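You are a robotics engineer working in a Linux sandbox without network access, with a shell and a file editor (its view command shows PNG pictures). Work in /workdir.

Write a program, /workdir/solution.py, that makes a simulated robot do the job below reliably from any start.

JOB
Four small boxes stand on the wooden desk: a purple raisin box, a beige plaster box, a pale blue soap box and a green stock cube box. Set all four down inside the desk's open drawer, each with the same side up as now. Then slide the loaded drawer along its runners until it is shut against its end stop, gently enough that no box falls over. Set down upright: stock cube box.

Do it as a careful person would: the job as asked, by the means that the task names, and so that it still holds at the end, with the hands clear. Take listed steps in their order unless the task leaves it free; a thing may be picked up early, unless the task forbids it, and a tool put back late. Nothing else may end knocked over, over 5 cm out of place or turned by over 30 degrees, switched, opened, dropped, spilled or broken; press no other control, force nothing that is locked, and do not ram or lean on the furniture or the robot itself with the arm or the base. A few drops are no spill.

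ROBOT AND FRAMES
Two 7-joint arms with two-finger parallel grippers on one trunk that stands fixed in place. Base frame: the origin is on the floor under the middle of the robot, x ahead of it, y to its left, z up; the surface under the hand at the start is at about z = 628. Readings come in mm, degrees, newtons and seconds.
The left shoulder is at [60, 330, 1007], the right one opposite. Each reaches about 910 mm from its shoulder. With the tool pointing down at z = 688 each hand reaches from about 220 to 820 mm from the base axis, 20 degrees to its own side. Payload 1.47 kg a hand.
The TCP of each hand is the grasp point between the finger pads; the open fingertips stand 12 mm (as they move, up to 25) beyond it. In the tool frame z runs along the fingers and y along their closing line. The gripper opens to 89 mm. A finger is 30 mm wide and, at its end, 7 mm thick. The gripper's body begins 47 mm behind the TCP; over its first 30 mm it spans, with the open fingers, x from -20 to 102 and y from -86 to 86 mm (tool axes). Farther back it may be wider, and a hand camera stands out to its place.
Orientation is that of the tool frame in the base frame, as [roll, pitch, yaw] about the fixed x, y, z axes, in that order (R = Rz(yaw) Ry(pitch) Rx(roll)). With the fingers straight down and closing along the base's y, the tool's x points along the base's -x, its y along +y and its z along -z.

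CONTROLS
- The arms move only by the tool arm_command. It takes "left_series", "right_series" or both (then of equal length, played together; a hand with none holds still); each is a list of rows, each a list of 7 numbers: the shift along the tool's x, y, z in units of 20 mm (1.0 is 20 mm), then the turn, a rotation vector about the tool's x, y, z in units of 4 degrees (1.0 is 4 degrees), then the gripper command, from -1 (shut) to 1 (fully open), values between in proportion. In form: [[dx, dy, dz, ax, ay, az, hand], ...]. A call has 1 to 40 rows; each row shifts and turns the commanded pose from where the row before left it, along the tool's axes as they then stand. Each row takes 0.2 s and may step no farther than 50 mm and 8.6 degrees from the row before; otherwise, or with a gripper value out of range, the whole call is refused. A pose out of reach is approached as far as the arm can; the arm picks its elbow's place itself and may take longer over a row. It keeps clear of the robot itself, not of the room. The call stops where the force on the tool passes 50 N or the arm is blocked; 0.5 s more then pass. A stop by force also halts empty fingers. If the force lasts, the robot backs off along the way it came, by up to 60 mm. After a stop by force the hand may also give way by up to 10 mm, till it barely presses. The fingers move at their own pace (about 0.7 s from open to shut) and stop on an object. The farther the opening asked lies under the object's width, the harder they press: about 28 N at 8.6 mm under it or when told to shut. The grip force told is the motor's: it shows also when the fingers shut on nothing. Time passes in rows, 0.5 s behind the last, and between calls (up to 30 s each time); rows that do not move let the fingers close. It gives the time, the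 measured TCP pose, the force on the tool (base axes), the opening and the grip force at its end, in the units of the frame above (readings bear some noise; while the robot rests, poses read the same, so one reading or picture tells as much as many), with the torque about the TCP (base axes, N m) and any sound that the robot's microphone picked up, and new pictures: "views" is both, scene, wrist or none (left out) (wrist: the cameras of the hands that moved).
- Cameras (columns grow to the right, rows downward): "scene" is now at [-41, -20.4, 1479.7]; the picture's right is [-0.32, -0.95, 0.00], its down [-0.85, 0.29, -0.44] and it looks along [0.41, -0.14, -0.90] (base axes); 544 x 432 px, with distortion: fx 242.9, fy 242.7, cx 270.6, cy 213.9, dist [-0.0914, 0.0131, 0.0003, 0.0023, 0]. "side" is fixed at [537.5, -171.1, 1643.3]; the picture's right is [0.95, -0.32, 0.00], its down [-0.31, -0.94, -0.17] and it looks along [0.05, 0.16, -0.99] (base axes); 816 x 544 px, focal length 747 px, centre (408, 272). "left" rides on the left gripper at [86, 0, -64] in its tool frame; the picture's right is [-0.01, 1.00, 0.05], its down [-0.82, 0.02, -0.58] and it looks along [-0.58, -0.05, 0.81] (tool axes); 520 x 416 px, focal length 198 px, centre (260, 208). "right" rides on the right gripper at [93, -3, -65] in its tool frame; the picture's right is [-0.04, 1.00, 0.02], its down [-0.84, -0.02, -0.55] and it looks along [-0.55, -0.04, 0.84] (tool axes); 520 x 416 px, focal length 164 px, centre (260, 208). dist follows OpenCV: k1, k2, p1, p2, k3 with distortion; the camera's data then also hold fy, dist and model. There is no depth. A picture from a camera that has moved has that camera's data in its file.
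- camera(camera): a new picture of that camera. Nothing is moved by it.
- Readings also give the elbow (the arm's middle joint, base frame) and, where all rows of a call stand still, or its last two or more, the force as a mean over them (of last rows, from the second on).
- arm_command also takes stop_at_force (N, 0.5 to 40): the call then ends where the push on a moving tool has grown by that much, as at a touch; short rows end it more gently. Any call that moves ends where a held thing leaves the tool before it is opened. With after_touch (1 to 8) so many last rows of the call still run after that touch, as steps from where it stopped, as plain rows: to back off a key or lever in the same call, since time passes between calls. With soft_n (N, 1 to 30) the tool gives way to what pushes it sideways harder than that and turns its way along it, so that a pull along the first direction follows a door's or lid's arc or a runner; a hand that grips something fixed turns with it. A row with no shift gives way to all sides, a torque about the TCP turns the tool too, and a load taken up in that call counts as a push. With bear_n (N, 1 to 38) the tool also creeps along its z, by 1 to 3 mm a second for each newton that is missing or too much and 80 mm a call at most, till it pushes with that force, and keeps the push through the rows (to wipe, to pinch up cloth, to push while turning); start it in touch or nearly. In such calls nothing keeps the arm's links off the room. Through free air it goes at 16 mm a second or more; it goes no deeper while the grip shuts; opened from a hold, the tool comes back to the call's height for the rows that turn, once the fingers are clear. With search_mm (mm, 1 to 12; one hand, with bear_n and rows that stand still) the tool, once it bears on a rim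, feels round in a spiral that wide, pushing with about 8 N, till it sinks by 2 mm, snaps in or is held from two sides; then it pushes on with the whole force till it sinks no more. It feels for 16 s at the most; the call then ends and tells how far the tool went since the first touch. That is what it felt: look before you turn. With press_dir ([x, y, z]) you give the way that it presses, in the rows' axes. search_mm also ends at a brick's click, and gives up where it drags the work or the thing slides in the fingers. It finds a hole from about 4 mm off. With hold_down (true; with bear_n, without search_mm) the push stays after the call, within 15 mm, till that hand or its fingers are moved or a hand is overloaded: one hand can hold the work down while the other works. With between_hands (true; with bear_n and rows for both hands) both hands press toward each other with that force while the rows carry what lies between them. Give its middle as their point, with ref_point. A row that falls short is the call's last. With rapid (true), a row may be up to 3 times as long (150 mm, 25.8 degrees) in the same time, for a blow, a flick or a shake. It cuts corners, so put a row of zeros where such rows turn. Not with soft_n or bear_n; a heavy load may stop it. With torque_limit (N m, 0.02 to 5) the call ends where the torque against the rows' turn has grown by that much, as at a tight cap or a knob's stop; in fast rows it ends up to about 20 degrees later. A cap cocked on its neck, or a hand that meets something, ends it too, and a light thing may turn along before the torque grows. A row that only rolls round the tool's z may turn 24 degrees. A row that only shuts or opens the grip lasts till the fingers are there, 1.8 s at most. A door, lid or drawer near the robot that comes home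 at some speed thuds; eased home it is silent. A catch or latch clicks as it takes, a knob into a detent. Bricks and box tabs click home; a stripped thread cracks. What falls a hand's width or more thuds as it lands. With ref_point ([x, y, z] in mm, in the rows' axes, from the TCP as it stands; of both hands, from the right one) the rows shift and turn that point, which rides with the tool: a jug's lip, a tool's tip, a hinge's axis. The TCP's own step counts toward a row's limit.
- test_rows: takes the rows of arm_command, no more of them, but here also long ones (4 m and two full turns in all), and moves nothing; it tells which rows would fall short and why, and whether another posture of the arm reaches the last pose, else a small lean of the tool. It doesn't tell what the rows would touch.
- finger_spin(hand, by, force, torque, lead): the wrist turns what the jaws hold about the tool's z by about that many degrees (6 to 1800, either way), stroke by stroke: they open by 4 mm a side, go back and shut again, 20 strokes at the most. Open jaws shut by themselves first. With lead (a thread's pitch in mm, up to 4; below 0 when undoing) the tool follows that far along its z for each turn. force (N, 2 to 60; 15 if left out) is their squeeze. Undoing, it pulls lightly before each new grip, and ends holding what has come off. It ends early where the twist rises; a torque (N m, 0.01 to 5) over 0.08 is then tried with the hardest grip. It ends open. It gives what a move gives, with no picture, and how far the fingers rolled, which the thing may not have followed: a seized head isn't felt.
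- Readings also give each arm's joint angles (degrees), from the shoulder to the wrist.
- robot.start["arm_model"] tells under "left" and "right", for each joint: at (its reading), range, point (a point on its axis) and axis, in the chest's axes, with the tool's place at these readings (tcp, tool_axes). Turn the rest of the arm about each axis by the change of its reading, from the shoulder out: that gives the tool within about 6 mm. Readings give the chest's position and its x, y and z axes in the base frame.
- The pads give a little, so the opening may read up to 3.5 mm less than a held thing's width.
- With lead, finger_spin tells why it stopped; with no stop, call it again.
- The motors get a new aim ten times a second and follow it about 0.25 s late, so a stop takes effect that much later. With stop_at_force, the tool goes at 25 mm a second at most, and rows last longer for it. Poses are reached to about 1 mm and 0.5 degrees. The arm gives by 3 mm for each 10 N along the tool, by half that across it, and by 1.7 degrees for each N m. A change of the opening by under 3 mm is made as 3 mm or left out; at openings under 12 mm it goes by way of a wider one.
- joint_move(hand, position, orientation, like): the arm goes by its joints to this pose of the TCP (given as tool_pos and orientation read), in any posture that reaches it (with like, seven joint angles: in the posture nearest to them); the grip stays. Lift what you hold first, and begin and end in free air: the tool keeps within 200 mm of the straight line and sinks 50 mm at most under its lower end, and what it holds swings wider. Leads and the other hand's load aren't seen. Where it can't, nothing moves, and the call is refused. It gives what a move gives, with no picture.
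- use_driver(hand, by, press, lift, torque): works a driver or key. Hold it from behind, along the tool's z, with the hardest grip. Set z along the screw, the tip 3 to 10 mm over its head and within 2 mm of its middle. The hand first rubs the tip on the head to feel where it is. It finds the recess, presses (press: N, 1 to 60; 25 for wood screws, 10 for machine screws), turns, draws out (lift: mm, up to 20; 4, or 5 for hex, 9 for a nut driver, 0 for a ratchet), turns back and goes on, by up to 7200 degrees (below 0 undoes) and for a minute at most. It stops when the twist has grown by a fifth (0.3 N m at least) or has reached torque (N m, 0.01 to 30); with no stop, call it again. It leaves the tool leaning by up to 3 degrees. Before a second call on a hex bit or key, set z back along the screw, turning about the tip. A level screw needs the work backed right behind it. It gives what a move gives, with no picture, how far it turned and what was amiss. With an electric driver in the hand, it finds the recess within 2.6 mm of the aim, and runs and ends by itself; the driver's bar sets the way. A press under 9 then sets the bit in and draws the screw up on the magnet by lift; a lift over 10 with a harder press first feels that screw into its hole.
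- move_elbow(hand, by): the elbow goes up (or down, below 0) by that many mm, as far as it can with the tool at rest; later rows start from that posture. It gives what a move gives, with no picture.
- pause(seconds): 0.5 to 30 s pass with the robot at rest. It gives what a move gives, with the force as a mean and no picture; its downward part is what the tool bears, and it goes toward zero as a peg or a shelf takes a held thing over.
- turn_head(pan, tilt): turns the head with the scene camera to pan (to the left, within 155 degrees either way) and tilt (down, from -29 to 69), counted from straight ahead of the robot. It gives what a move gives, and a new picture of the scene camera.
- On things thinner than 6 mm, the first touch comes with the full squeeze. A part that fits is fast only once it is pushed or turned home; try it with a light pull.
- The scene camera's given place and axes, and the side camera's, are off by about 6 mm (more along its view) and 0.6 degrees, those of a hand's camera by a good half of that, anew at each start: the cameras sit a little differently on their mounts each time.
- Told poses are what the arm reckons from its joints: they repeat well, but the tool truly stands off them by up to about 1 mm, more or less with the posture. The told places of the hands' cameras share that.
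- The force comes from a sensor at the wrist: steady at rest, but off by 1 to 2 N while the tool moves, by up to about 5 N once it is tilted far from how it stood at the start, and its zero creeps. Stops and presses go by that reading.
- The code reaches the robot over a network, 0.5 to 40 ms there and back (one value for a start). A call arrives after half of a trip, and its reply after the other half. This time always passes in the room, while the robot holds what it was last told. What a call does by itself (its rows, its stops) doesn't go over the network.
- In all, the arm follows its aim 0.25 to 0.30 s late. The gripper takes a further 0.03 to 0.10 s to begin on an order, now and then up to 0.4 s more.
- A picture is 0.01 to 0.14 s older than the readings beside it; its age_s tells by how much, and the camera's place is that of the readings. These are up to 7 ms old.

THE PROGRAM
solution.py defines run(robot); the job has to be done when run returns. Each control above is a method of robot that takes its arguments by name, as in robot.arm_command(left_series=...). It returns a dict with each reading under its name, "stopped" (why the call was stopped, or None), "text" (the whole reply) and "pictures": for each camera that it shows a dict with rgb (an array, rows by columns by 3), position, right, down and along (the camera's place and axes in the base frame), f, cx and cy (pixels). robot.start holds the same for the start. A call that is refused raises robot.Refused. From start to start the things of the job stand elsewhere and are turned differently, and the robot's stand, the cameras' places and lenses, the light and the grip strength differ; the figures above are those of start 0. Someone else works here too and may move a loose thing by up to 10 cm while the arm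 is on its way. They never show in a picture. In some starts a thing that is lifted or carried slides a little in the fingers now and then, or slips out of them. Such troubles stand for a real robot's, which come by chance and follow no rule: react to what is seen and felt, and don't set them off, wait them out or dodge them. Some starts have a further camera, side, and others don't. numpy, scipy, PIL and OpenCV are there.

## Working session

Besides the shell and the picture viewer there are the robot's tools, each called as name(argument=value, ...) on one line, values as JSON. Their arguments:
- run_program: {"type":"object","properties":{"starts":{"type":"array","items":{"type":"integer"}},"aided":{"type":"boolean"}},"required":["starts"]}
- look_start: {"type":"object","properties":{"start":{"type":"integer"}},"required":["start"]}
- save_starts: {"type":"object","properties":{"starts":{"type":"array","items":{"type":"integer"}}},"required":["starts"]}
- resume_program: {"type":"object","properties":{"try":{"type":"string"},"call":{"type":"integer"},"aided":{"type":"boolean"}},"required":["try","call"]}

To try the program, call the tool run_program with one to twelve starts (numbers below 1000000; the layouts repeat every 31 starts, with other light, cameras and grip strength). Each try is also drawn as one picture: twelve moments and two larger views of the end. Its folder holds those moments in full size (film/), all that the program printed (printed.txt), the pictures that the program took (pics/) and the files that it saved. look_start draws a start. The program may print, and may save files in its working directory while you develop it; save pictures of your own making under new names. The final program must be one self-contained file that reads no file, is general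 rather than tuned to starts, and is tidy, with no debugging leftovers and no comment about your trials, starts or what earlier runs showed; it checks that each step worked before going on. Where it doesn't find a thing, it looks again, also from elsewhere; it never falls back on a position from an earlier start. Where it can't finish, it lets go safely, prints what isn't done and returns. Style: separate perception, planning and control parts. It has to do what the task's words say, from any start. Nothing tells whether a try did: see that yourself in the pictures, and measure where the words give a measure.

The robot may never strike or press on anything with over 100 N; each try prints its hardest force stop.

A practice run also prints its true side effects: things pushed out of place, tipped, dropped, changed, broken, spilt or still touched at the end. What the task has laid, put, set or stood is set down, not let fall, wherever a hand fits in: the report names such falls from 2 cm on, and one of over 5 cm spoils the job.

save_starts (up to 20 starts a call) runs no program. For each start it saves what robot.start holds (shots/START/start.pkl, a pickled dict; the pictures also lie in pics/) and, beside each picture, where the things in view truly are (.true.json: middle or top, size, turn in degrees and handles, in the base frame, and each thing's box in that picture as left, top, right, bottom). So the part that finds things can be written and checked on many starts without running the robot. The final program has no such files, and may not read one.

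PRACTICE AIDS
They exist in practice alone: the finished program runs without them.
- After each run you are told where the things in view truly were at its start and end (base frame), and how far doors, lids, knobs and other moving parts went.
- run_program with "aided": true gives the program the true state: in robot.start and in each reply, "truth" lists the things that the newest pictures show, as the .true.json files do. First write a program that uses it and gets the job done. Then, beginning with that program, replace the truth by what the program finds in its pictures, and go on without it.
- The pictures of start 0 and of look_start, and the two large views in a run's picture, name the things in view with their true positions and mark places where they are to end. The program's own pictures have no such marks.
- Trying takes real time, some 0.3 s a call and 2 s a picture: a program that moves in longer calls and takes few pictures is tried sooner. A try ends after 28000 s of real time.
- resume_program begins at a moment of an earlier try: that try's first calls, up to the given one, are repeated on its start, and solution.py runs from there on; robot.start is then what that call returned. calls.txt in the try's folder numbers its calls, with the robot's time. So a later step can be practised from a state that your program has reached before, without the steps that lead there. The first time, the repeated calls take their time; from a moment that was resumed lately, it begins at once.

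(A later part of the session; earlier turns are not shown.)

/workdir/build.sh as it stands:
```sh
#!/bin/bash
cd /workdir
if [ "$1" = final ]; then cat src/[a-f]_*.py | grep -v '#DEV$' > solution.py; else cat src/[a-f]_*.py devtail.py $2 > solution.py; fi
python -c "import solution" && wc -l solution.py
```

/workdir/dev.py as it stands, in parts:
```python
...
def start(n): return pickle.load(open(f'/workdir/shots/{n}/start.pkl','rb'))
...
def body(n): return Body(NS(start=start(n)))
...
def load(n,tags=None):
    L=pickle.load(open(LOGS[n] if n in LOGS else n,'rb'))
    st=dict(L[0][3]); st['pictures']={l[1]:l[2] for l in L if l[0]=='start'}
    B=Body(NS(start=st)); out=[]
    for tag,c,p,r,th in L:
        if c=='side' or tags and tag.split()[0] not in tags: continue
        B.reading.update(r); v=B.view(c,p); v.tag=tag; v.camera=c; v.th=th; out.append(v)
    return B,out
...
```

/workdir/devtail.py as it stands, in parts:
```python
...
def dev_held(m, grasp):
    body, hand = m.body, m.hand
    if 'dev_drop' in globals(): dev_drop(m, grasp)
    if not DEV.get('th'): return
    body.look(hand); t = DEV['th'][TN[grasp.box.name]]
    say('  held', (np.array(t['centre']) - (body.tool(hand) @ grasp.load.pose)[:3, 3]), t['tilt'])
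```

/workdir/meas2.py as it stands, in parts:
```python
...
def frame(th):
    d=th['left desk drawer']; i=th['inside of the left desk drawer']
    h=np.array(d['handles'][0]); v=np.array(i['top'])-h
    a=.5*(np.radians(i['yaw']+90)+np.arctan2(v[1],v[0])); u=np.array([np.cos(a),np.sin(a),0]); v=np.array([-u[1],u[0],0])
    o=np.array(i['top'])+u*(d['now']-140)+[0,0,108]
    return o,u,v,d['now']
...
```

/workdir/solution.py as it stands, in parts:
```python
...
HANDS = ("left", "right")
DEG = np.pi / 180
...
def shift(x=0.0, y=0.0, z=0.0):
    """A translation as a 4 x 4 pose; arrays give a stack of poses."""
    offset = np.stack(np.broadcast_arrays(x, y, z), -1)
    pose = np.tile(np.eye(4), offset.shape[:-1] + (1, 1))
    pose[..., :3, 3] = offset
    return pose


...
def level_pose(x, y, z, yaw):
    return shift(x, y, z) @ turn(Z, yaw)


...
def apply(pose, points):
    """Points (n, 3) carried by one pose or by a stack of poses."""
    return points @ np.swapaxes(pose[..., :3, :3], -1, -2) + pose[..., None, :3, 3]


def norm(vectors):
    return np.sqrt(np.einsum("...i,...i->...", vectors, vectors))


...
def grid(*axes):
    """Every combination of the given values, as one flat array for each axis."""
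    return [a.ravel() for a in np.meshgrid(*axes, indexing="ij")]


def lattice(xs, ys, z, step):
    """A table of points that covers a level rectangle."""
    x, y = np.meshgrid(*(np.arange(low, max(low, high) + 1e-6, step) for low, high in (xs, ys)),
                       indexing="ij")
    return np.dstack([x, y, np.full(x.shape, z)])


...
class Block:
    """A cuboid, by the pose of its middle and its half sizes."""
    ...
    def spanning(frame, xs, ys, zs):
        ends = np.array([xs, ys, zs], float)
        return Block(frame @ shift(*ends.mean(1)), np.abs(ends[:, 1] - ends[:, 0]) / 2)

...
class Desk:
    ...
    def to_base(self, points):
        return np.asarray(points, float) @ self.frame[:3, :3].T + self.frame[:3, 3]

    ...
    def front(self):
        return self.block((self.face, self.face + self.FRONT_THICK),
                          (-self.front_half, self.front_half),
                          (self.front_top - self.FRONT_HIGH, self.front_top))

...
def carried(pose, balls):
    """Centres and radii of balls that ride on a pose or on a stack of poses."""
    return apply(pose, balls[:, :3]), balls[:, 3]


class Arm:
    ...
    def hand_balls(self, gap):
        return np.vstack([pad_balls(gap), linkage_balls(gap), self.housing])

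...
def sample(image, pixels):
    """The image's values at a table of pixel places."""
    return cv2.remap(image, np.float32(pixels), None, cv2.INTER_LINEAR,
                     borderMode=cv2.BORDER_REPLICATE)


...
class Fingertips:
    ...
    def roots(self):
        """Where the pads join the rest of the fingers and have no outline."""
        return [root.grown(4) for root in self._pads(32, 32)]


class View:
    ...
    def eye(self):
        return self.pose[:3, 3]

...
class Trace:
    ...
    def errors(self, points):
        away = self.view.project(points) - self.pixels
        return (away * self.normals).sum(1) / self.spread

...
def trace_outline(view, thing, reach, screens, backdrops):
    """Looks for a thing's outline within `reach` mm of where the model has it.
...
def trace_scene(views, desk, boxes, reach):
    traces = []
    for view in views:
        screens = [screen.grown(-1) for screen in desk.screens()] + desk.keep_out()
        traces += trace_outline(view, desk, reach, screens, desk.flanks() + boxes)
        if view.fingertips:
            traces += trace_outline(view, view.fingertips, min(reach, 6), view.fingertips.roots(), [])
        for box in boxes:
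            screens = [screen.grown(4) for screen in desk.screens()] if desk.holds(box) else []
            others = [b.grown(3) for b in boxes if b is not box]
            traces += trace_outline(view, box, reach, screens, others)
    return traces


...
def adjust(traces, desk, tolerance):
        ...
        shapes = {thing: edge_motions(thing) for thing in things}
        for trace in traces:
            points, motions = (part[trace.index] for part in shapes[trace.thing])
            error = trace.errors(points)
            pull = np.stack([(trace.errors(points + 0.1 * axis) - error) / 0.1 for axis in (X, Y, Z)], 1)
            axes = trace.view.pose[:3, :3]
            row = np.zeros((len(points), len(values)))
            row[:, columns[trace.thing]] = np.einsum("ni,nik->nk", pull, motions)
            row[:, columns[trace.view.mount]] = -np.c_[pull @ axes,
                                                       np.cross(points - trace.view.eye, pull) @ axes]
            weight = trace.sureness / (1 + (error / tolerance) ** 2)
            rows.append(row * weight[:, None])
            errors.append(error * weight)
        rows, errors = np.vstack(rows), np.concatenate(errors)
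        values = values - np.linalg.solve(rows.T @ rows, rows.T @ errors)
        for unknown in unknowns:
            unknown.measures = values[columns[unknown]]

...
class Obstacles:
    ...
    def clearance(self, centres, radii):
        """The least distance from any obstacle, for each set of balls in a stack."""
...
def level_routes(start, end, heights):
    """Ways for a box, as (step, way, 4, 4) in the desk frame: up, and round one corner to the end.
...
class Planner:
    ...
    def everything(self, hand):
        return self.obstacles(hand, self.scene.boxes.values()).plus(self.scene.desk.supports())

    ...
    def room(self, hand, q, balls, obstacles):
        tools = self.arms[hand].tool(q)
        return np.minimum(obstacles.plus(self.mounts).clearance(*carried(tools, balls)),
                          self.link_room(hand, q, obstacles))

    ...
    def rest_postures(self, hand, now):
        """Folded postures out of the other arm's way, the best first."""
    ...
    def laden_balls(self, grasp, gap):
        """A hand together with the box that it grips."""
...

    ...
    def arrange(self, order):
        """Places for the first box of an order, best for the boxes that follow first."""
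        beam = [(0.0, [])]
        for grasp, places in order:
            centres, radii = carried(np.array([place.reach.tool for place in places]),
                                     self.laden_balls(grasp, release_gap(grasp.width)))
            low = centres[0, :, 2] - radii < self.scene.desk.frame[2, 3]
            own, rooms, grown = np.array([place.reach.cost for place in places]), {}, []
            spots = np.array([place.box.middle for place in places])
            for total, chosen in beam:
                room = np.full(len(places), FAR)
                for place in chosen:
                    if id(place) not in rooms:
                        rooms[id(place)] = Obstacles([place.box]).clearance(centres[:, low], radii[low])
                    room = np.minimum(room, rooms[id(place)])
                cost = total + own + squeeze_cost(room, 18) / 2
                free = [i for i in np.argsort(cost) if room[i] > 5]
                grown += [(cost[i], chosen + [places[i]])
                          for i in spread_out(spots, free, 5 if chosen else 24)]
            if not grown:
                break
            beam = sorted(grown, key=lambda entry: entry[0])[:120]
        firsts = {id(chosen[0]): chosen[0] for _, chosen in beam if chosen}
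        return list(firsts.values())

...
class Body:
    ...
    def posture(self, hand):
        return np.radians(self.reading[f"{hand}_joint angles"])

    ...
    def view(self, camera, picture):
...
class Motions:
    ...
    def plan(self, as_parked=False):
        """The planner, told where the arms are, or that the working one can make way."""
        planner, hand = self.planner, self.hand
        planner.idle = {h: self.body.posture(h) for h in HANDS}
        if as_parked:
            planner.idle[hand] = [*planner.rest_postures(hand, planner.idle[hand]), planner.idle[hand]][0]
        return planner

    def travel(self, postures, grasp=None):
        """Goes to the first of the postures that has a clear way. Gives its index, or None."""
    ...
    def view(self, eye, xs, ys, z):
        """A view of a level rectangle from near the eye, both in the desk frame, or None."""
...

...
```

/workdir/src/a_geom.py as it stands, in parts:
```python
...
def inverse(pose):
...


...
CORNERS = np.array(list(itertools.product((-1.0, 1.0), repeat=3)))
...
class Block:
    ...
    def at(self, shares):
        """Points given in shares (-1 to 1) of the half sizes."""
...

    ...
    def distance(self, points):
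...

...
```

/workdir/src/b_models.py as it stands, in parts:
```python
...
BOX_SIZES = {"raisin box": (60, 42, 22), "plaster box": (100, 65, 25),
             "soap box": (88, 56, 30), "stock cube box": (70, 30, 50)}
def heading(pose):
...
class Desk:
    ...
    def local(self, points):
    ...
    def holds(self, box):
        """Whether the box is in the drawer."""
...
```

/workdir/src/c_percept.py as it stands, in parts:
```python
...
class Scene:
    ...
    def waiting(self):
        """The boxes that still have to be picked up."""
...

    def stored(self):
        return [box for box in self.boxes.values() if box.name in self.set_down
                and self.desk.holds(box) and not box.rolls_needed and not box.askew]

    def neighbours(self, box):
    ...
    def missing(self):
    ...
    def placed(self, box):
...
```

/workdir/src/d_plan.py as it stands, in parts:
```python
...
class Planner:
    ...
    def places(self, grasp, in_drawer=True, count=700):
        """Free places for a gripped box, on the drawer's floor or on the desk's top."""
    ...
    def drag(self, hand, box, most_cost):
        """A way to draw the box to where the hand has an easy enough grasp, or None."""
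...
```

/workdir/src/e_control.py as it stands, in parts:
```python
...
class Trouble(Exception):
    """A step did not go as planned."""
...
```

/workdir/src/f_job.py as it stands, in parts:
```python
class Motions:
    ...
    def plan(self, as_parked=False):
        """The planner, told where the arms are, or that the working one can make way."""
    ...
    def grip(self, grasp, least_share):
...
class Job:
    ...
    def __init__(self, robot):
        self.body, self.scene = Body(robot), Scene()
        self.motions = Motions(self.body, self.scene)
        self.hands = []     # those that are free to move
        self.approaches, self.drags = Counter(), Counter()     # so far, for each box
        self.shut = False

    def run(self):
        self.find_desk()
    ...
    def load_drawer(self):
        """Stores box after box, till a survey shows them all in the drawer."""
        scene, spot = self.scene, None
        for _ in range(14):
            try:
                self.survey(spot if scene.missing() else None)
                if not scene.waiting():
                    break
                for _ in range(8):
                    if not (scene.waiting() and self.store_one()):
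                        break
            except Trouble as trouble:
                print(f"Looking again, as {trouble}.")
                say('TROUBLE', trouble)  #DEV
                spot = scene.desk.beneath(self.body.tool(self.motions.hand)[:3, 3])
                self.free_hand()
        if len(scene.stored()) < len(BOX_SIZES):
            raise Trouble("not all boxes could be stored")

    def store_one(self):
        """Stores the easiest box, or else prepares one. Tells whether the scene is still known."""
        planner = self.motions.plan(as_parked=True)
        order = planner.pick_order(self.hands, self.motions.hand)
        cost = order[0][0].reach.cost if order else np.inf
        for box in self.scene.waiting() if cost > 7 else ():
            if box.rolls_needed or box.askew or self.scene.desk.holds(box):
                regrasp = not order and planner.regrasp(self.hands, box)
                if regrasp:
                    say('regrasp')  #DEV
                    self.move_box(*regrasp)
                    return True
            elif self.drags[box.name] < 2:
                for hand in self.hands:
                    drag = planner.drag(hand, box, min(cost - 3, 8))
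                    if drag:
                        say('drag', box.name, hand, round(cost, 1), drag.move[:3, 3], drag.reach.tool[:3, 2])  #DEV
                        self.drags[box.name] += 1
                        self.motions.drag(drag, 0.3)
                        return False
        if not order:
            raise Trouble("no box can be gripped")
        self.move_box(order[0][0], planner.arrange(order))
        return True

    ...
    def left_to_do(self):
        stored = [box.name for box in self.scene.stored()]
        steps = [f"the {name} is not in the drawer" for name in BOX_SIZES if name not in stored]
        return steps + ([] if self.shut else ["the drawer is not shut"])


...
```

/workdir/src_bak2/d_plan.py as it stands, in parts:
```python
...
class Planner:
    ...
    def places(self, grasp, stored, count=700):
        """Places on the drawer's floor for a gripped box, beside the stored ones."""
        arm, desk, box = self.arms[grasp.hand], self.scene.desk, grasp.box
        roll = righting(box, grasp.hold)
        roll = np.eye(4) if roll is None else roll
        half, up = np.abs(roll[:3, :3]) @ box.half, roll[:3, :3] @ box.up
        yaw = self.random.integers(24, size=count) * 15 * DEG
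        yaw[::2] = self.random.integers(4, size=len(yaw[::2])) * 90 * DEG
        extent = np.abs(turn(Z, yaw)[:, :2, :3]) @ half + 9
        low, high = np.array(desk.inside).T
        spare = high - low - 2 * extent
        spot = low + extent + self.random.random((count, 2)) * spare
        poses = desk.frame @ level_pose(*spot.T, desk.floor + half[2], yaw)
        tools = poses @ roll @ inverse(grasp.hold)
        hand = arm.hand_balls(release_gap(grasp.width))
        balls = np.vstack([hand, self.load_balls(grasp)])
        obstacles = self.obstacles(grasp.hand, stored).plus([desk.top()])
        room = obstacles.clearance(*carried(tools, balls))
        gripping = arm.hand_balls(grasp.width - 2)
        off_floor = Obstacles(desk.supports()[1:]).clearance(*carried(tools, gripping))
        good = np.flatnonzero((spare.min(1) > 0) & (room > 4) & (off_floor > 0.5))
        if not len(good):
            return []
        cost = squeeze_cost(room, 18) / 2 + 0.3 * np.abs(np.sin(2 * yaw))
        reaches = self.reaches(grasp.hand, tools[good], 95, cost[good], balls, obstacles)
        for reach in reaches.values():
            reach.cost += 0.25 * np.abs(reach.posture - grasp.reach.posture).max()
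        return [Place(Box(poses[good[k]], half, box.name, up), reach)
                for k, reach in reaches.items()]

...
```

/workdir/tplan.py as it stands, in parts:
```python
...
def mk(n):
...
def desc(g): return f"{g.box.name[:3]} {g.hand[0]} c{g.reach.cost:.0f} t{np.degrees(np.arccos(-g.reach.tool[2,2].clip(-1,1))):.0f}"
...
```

```bash
cd /workdir && python - <<'E'
def sub(f,a,b,n=1):
    s=open(f).read(); assert s.count(a)==n,(f,a,s.count(a)); open(f,'w').write(s.replace(a,b))
P='src/d_plan.py'; C='src/c_percept.py'; J='src/f_job.py'; M='src/b_models.py'
sub(C,'''    def stored(self):
        return [box for box in self.boxes.values() if box.name in self.set_down
                and self.desk.holds(box) and not box.rolls_needed and not box.askew]
''','''    def lies_right(self, box):
        return self.desk.holds(box) and not box.rolls_needed and not box.askew

    def stored(self):
        return [box for box in self.boxes.values()
                if box.name in self.set_down and self.lies_right(box)]
''')
sub(J,'''                if not scene.waiting():
                    break
                for _ in range(8):''','''                self.leave_wedged()
                if not scene.waiting() or self.dead_ends > 2:
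                    break
                for _ in range(8):''')
sub(J,'''        if len(scene.stored()) < len(BOX_SIZES):
            raise Trouble("not all boxes could be stored")
''','''        if scene.missing() or not all(map(scene.desk.shuts_over, scene.boxes.values())):
            raise Trouble("not all boxes could be stored")

    def leave_wedged(self):
        """A box that fell into the drawer right side up stays there, unless it is easy to grip."""
        scene, planner = self.scene, self.motions.plan(as_parked=True)
        for box in filter(scene.lies_right, scene.waiting()):
            grasps = [g for hand in self.hands for g in planner.grasps(hand, box, scene.neighbours(box))]
            if all(grasp.reach.cost > 4 for grasp in grasps):
                print(f"The {box.name} is left where it fell in the drawer.")
                scene.placed(box)
''')
sub(J,'''        if not order:
            raise Trouble("no box can be gripped")
''','''        if not order:
            self.dead_ends += 1
            raise Trouble("no box can be gripped")
''')
sub(J,'''        self.shut = False

''','''        self.dead_ends, self.shut = 0, False

''')
sub(J,'''f"the {name} is not in the drawer"''','''f"the {name} is not right side up in the drawer"''')
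E
time python tplan.py 2>&1 | cut -c1-150
```

```text
 0 | sto l c1 t14 L36 F186 | rai l c0 t0 L36 F144 | soa l c1 t14 L36 F144 | pla r c6 t22 NOCARRY  1.2s
 1 | sto l c0 t0 L36 F144 | rai l c0 t0 L48 F306 | pla l c0 t7 NOCARRY | soa l c2 t21 L36 F144  1.2s
 2 | rai l c0 t0 L36 F144 | sto l c0 t7 L36 F294 | pla l c1 t21 L68 F476 | soa l c1 t14 L36 F144  0.7s
 3 | rai r c0 t0 L36 F144 | soa r c0 t0 L36 F144 | sto r c0 t0 L36 F144 | pla r c0 t14 L36 F144  0.3s
 4 | rai l c0 t0 L48 F306 | pla l c0 t0 L48 F306 | sto l c0 t0 L36 F144 | soa l c1 t14 L36 F294  1.0s
 5 | pla r c0 t0 L36 F144 | rai r c0 t0 L48 F156 | soa r c0 t7 L36 F294 | sto r c2 t36 L36 F144  0.6s
 6 | sto r c0 t0 L48 F198 | soa r c0 t0 L36 F144 | rai r c0 t0 L36 F294 | pla r c0 t14 L36 F294  0.4s
 7 | rai l c0 t0 L36 F144 | sto l c0 t0 L48 F306 | pla l c0 t0 L48 F156 | soa l c5 t0 L36 F144  0.6s
 8 | pla r c0 t7 L36 F144 | soa r c3 t21 L36 F144 | sto r c6 t45 NOCARRY | rai r c7 t37 L36 F144  1.1s
 9 | rai r c0 t0 L36 F144 | sto r c0 t0 L36 F294 | soa r c0 t0 L68 F326 | pla r c1 t21 L36 F144  0.7s
10 | pla l c0 t0 L36 F144 | soa l c0 t7 L36 F144 | sto l c0 t14 L36 F144 | rai l c3 t36 L36 F144  0.6s
11 | rai l c0 t0 L68 F218 | sto l c0 t0 L36 F294 | soa l c6 t7 L36 F294 | pla l c0 t0 L36 F144  0.3s
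12 | rai l c0 t0 L48 F306 | soa l c0 t7 L36 F144 | sto l c2 t36 L36 F144 | pla l c3 t45 L36 F444  1.1s
13 | pla l c0 t7 L36 F144 | soa l c0 t14 L36 F144 | sto l c2 t7 L36 F294 | rai l c12 t46 L36 F144  0.4s
14 | rai l c0 t0 L36 F144 | sto l c0 t14 L36 F144 | soa l c2 t21 L36 F144 | pla l c8 t45 L36 F294  0.3s
15 | rai l c0 t0 L48 F156 | sto l c0 t0 L36 F144 | pla l c0 t0 L36 F144 | soa l c1 t14 L36 F144  0.3s
16 | rai l c0 t0 L36 F144 | pla l c0 t7 L36 F144 | soa l c1 t14 L36 F144 | sto l c3 t36 L68 F176  0.4s
17 | rai l c0 t0 L48 F198 | pla l c0 t0 L36 F144 | sto l c0 t0 L48 F156 | soa l c1 t14 L36 F144  0.3s
18 | pla r c0 t0 L36 F144 | soa r c0 t7 L36 F144 | sto r c1 t28 L36 F144 | rai l c1 t21 L36 F294  0.3s
19 | rai r c0 t0 L36 F144 | sto r c0 t0 L36 F144 | soa r c1 t14 L36 F144 | pla l c0 t14 L36 F294  0.5s
20 | rai l c0 t0 L36 F144 | sto l c0 t0 L36 F144 | soa l c1 t21 L36 F144 | pla r c5 t16 L36 F144  0.7s
21 | sto r c0 t14 L36 F144 | rai r c3 t45 L48 F198 | pla r c3 t36 L48 F306 | soa r c6 t22 L36 F144  0.3s
22 | sto l c0 t0 L36 F144 | pla l c0 t0 L48 F156 | rai l c0 t0 NOCARRY | soa l c1 t14 L36 F444  1.1s
23 | sto l c0 t0 L36 F144 | pla l c0 t0 L36 F144 | soa r c1 t14 L36 F144 | rai l c1 t7 L100 F508  1.0s
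24 | rai l c0 t0 L36 F144 | sto l c1 t28 L48 F306 | pla r c3 t36 L36 F144  NONE 0.4s
25 | rai l c0 t0 L48 F306 | sto l c0 t0 L48 F306 | pla l c0 t0 L36 F144 | soa l c5 t16 L36 F294  0.3s
26 | rai l c0 t0 L36 F144 | sto l c0 t0 L36 F294 | soa l c0 t0 L68 F176  NONE 0.5s
27 | sto l c0 t0 L48 F198 | soa l c0 t0 L36 F144 | rai l c1 t28 L36 F144 | pla l c7 t29 L36 F144  1.0s
28 | soa r c0 t0 L36 F144 | pla r c0 t0 L36 F144 | sto r c1 t28 L36 F144 | rai r c1 t21 L36 F144  0.4s
29 | rai l c0 t0 L36 F144 | pla l c0 t0 L48 F156 | sto l c0 t0 L48 F306 | soa l c1 t14 L36 F144  0.3s
30 | rai r c0 t0 L36 F144 | sto r c0 t14 L48 F306 | soa r c1 t14 L36 F144  NONE 0.4s
real	4m47.757s
user	4m47.576s
sys	0m0.256s
```

```bash
cd /workdir && cat > t25.py <<'E'
from tplan import *
for n,name in [(24,'soap box'),(26,'plaster box'),(30,'plaster box'),(13,'raisin box'),(14,'plaster box'),(8,'raisin box'),(27,'plaster box')]:
    P,sc,arms,hands=mk(n); b=sc.boxes[name]; sc.boxes={name:b}
    print(n,hands,sc.desk.local(b.middle),round(np.degrees(heading(inverse(sc.desk.frame)@b.pose))),'speaker gap',sc.clutter[0].distance(b.at(CORNERS)).min().round(),[ (h,sc.desk.local(arms[h].shoulder)) for h in hands])
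    for h in hands:
        g=P.grasps(h,b,[]); print('  ',h,len(g),[(desc(x),round(x.room,1),len(P.places(x))) for x in g[:3]])
        d=P.drag(h,b,8); print('   drag',d and (d.move[:3,3]@sc.desk.frame[:3,:3],round(d.reach.cost,1)))
E
python t25.py
```

```text
24 ['left', 'right'] [65.7 -7.  15. ] 0 speaker gap -1.0 [('left', array([-499.1,  446.1,  263. ])), ('right', array([-499.3, -213.9,  263. ]))]
   left 0 []
   drag (array([-28.5, 106.3,   0. ]), np.float64(1.4))
   right 0 []
   drag (array([-28.3,  28.3,   0. ]), np.float64(1.4))
26 ['left', 'right'] [173.7  46.6  12. ] 76 speaker gap 20.0 [('left', array([-542.8,  382.9,  271. ])), ('right', array([-588.7, -275.5,  271. ]))]
   left 0 []
   drag (array([-96.2,  53.3,   0. ]), np.float64(0.9))
   right 0 []
   drag (array([-110.,   -2.,    0.]), np.float64(1.4))
30 ['left', 'right'] [287.1 173.9  13. ] -19 speaker gap 184.0 [('left', array([-116. ,  881.1,  257.9])), ('right', array([-582.6,  414.3,  257.9]))]
   left 273 [('pla l c2 t36', np.float64(11.9), 0), ('pla l c2 t36', np.float64(11.9), 0), ('pla l c2 t36', np.float64(11.9), 0)]
   drag (array([-72.2,  83. ,   0. ]), np.float64(1.4))
   right 41 [('pla r c5 t45', np.float64(11.9), 0), ('pla r c6 t54', np.float64(11.9), 0), ('pla r c8 t45', np.float64(11.9), 0)]
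   drag None
13 ['left', 'right'] [194.7  34.1  11. ] -157 speaker gap 32.0 [('left', array([-586.1,  391.2,  266.9])), ('right', array([-565. , -268.4,  266.9]))]
   left 31 [('rai l c10 t54', np.float64(11.3), 62), ('rai l c10 t54', np.float64(11.3), 78), ('rai l c11 t54', np.float64(11.3), 85)]
   drag (array([-101.9,   41.5,    0. ]), np.float64(2.3))
   right 0 []
   drag (array([-109.,  -15.,    0.]), np.float64(2.8))
14 ['left', 'right'] [268.5 119.9  12. ] 179 speaker gap 111.0 [('left', array([-322.5,  729.4,  266.9])), ('right', array([-763.5,  238.3,  266.9]))]
   left 80 [('pla l c7 t54', np.float64(11.9), 6), ('pla l c8 t45', np.float64(8.8), 3), ('pla l c8 t45', np.float64(8.8), 9)]
   drag (array([-76.5,  79. ,   0. ]), np.float64(2.3))
   right 0 []
   drag None
8 ['right'] [267.7 251.6  11. ] 36 speaker gap 245.0 [('right', array([-536.9,  497.3,  258.8]))]
   right 144 [('rai r c4 t45', np.float64(14.4), 0), ('rai r c4 t45', np.float64(14.4), 2), ('rai r c5 t45', np.float64(14.4), 3)]
   drag (array([-109.4,  -11.9,    0. ]), np.float64(1.5))
27 ['left', 'right'] [239.4  47.2  12. ] 95 speaker gap 22.0 [('left', array([-480. ,  423.6,  276.1])), ('right', array([-551.9, -232.5,  276.1]))]
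   left 157 [('pla l c7 t37', np.float64(10.1), 1), ('pla l c7 t37', np.float64(10.1), 6), ('pla l c7 t37', np.float64(10.1), 0)]
   drag (array([-99.5,  46.9,   0. ]), np.float64(1.4))
   right 0 []
   drag (array([-108.3,   19.5,    0. ]), np.float64(2.8))
```

```bash
cd /workdir && ./build.sh final && awk 'length>100{print NR": "$0}' solution.py; python -m pyflakes solution.py 2>&1 | head; python -m pycodestyle --max-line-length=100 solution.py 2>&1 | head
```

```text
2358 solution.py
189:         return replace(self, pose=self.pose @ roll.T, half=np.abs(axes) @ self.half, up=axes @ self.up)
260:         return [(near_top, ("veneer",), 60), (self.front(), ("veneer",), 16), (body, ("lining",), 24)]
691:         floor = desk.to_base(lattice((min(desk.face + 30, -12), 0), desk.inside[1], desk.floor + 1, 12))
788:             traces += trace_outline(view, view.fingertips, min(reach, 6), view.fingertips.roots(), [])
809:     inside, rgb = (np.mean([sample(image, lines + side * along[:, None]) for side in (-1.5, 0, 1.5)], 0)
838:             pull = np.stack([(trace.errors(points + 0.1 * axis) - error) / 0.1 for axis in (X, Y, Z)], 1)
843:                                                        np.cross(points - trace.view.eye, pull) @ axes]
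931:         blocks.append(Block.spanning(desk.frame @ level_pose(*table[seed], yaw), xs, ys, (0, height)))
1054:         pairs = [*itertools.combinations(boxes, 2), *itertools.product(boxes, () if askew else known)]
1073:                 pattern = ndimage.gaussian_filter(light, 1.5 * cells) - ndimage.gaussian_filter(light, 14 * cells)
1080:     return sum(min(a, b) * ((one * two).mean() - 0.45) for (a, one), (b, two) in zip(prints, others))
1388:     x, y, z, turned, swing = grid((-70, 35, start[0, 3]), [*np.linspace(start[1, 3], end[1, 3], 3), 90],
1391:         (*start[:2, 3], z, yaw, 1), (x, y, z, yaw + turned * swing, 0), (*end[:2, 3], z, yaw + swing, 0)))
1395:     routes[..., :3, :3] = Rotation.from_rotvec(tilted[:, :1] * leaning).as_matrix()[:, None] @ routes[..., :3, :3]
1622:         off_surface = Obstacles([surface]).clearance(*carried(tools, arm.hand_balls(grasp.width - 2)))
1691:                         rooms[id(place)] = Obstacles([place.box]).clearance(centres[:, low], radii[low])
1707:         routes = level_routes(start, end, load.half[2] + np.array([desk.floor + 20, 36, 48, 68, 100]))
1713:         tools, balls = desk.frame @ routes @ inverse(load.pose), self.laden_balls(grasp, grasp.width)
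1723:             clear = (self.room(hand, postures, balls, self.everything(hand)) > needed[:, part]).all(0)
1746:         """A grasp and places on the desk that bring a box a step nearer to being stored, or None."""
1802:         steady = (np.abs(np.c_[np.cos(bearing), np.sin(bearing)]) * 1.3 * box.half[2] < box.half[:2]).all(1)
1805:         cost = norm(ends - self.arms[hand].shoulder) - 3 * np.minimum(room[:, -1], 35) + 0.3 * length
1984:             planner.idle[hand] = [*planner.rest_postures(hand, planner.idle[hand]), planner.idle[hand]][0]
2021:         return any(np.abs(q - now).max() < 4 * DEG for q in postures) or self.travel(postures) is not None
2234:                 eyes = apply(level_pose(x, y, z, round_ + np.arange(3) * 2.1), np.array([[140, 0, 215]]))
2269:             grasps = [g for hand in self.hands for g in planner.grasps(hand, box, scene.neighbours(box))]
2346:         steps = [f"the {name} is not right side up in the drawer" for name in BOX_SIZES if name not in stored]
2358:     print("Not done: " + "; ".join(left) + "." if left else "All four boxes are in the shut drawer.")
python3.13: No module named pyflakes
python3.13: No module named pycodestyle
```

```bash
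cd /workdir && cat > ed.py <<'E'
import glob
def sub(a,b,n=1):
    hit=[f for f in sorted(glob.glob('/workdir/src/*.py')) if a in open(f).read()]
    assert len(hit)==1,(a,hit)
    s=open(hit[0]).read(); assert s.count(a)==n,(a,s.count(a)); open(hit[0],'w').write(s.replace(a,b))
E
python - <<'E'
from ed import sub
sub('''        return replace(self, pose=self.pose @ roll.T, half=np.abs(axes) @ self.half, up=axes @ self.up)''',
'''        return replace(self, pose=self.pose @ roll.T, half=np.abs(axes) @ self.half,
                       up=axes @ self.up)''')
sub('''(self.front(), ("veneer",), 16), (body, ("lining",), 24)]''','''(self.front(), ("veneer",), 16),
                (body, ("lining",), 24)]''')
sub('''        floor = desk.to_base(lattice((min(desk.face + 30, -12), 0), desk.inside[1], desk.floor + 1, 12))''',
'''        near = min(desk.face + 30, -12)
        floor = desk.to_base(lattice((near, 0), desk.inside[1], desk.floor + 1, 12))''')
sub('''        if view.fingertips:
            traces += trace_outline(view, view.fingertips, min(reach, 6), view.fingertips.roots(), [])''',
'''        if tips := view.fingertips:
            traces += trace_outline(view, tips, min(reach, 6), tips.roots(), [])''')
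sub('''    inside, rgb = (np.mean([sample(image, lines + side * along[:, None]) for side in (-1.5, 0, 1.5)], 0)
''','''    band = [lines + side * along[:, None] for side in (-1.5, 0, 1.5)]
    inside, rgb = (np.mean([sample(image, line) for line in band], 0)
''')
sub('''            pull = np.stack([(trace.errors(points + 0.1 * axis) - error) / 0.1 for axis in (X, Y, Z)], 1)
''','''            pull = np.stack([trace.errors(points + 0.1 * a) - error for a in (X, Y, Z)], 1) / 0.1
            twist = np.cross(points - trace.view.eye, pull)
''')
sub('''-np.c_[pull @ axes,
                                                       np.cross(points - trace.view.eye, pull) @ axes]''','''-np.c_[pull @ axes, twist @ axes]''')
sub('''        blocks.append(Block.spanning(desk.frame @ level_pose(*table[seed], yaw), xs, ys, (0, height)))''',
'''        frame = desk.frame @ level_pose(*table[seed], yaw)
        blocks.append(Block.spanning(frame, xs, ys, (0, height)))''')
sub('''        pairs = [*itertools.combinations(boxes, 2), *itertools.product(boxes, () if askew else known)]''',
'''        pairs = [*itertools.combinations(boxes, 2),
                 *itertools.product(boxes, () if askew else known)]''')
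sub('''                pattern = ndimage.gaussian_filter(light, 1.5 * cells) - ndimage.gaussian_filter(light, 14 * cells)
                best = sharpness, pattern / np.hypot(pattern.std(), 0.02)''',
'''                fine, broad = (ndimage.gaussian_filter(light, blur * cells) for blur in (1.5, 14))
                best = sharpness, (fine - broad) / np.hypot((fine - broad).std(), 0.02)''')
sub('''    return sum(min(a, b) * ((one * two).mean() - 0.45) for (a, one), (b, two) in zip(prints, others))''',
'''    """How well the patterns agree face by face, each weighted by the poorer of its two sights."""
    return sum(min(a, b) * ((one * two).mean() - 0.45)
               for (a, one), (b, two) in zip(prints, others))''')
sub('''    x, y, z, turned, swing = grid((-70, 35, start[0, 3]), [*np.linspace(start[1, 3], end[1, 3], 3), 90],
                                  heights, (0, 0.5, 1), (swing, swing - 2 * np.pi))
    up, corner, over = (np.array(np.broadcast_arrays(*stop)) for stop in (
        (*start[:2, 3], z, yaw, 1), (x, y, z, yaw + turned * swing, 0), (*end[:2, 3], z, yaw + swing, 0)))
''','''    x, y, z, turned, swing = grid(
        (-70, 35, start[0, 3]), [*np.linspace(start[1, 3], end[1, 3], 3), 90], heights,
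        (0, 0.5, 1), (swing, swing - 2 * np.pi))
    stops = ((*start[:2, 3], z, yaw, 1), (x, y, z, yaw + turned * swing, 0),
             (*end[:2, 3], z, yaw + swing, 0))
    up, corner, over = (np.array(np.broadcast_arrays(*stop)) for stop in stops)
''')
sub('''    routes[..., :3, :3] = Rotation.from_rotvec(tilted[:, :1] * leaning).as_matrix()[:, None] @ routes[..., :3, :3]''',
'''    tilts = Rotation.from_rotvec(tilted[:, :1] * leaning).as_matrix()
    routes[..., :3, :3] = tilts[:, None] @ routes[..., :3, :3]''')
sub('''        off_surface = Obstacles([surface]).clearance(*carried(tools, arm.hand_balls(grasp.width - 2)))''',
'''        gripping = arm.hand_balls(grasp.width - 2)
        off_surface = Obstacles([surface]).clearance(*carried(tools, gripping))''')
sub('''            own, rooms, grown = np''','''            lower = centres[:, low], radii[low]
            own, rooms, grown = np''')
sub('''clearance(centres[:, low], radii[low])''','''clearance(*lower)''')
sub('''        routes = level_routes(start, end, load.half[2] + np.array([desk.floor + 20, 36, 48, 68, 100]))''',
'''        heights = load.half[2] + np.array([desk.floor + 20, 36, 48, 68, 100])
        routes = level_routes(start, end, heights)''')
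sub('''        tools, balls = desk.frame @ routes @ inverse(load.pose), self.laden_balls(grasp, grasp.width)''',
'''        tools = desk.frame @ routes @ inverse(load.pose)
        balls = self.laden_balls(grasp, grasp.width)''')
sub('''            clear = (self.room(hand, postures, balls, self.everything(hand)) > needed[:, part]).all(0)''',
'''            room = self.room(hand, postures, balls, self.everything(hand))
            clear = (room > needed[:, part]).all(0)''')
sub('''"""A grasp and places on the desk that bring a box a step nearer to being stored, or None."""''','''"""A grasp and places on the desk that bring a box nearer to being stored, or None."""''')
sub('''        steady = (np.abs(np.c_[np.cos(bearing), np.sin(bearing)]) * 1.3 * box.half[2] < box.half[:2]).all(1)''',
'''        tipping = np.abs(np.c_[np.cos(bearing), np.sin(bearing)]) * 1.3 * box.half[2]
        steady = (tipping < box.half[:2]).all(1)''')
sub('''        cost = norm(ends - self.arms[hand].shoulder) - 3 * np.minimum(room[:, -1], 35) + 0.3 * length''',
'''        cost = norm(ends - self.arms[hand].shoulder) - 3 * room[:, -1].clip(max=35) + 0.3 * length''')
sub('''        planner, hand = self.planner, self.hand
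        planner.idle = {h: self.body.posture(h) for h in HANDS}
        if as_parked:
            planner.idle[hand] = [*planner.rest_postures(hand, planner.idle[hand]), planner.idle[hand]][0]''',
'''        planner, now = self.planner, self.body.posture(self.hand)
        planner.idle = {hand: self.body.posture(hand) for hand in HANDS}
        if as_parked:
            planner.idle[self.hand] = [*planner.rest_postures(self.hand, now), now][0]''')
sub('''        return any(np.abs(q - now).max() < 4 * DEG for q in postures) or self.travel(postures) is not None''',
'''        parked = any(np.abs(q - now).max() < 4 * DEG for q in postures)
        return parked or self.travel(postures) is not None''')
sub('''                eyes = apply(level_pose(x, y, z, round_ + np.arange(3) * 2.1), np.array([[140, 0, 215]]))
                sights += [(eye, (x - 110, x + 110), (y - 110, y + 110), z) for eye in eyes[:, 0]]''',
'''                eyes = level_pose(*spot, round_ + np.arange(3) * 120 * DEG) @ shift(140, 0, 215)
                sights += [(eye[:3, 3], (x - 110, x + 110), (y - 110, y + 110), z) for eye in eyes]''')
sub('''            grasps = [g for hand in self.hands for g in planner.grasps(hand, box, scene.neighbours(box))]
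            if all(grasp.reach.cost > 4 for grasp in grasps):''',
'''            if all(grasp.reach.cost > 4 for hand in self.hands
                   for grasp in planner.grasps(hand, box, scene.neighbours(box))):''')
sub('''        steps = [f"the {name} is not right side up in the drawer" for name in BOX_SIZES if name not in stored]''',
'''        steps = [f"the {name} is not right side up in the drawer"
                 for name in BOX_SIZES if name not in stored]''')
sub('''    print("Not done: " + "; ".join(left) + "." if left else "All four boxes are in the shut drawer.")''',
'''    print(f"Not done: {'; '.join(left)}." if left else "All four boxes are in the shut drawer.")''')
E
./build.sh final && awk 'length>100{print NR": "$0}' solution.py; sed -i 's/^    body.look(hand); t = DEV/    body._call("camera", camera=hand); t = DEV/' devtail.py; ./build.sh dev
```

```text
2377 solution.py
2446 solution.py
```

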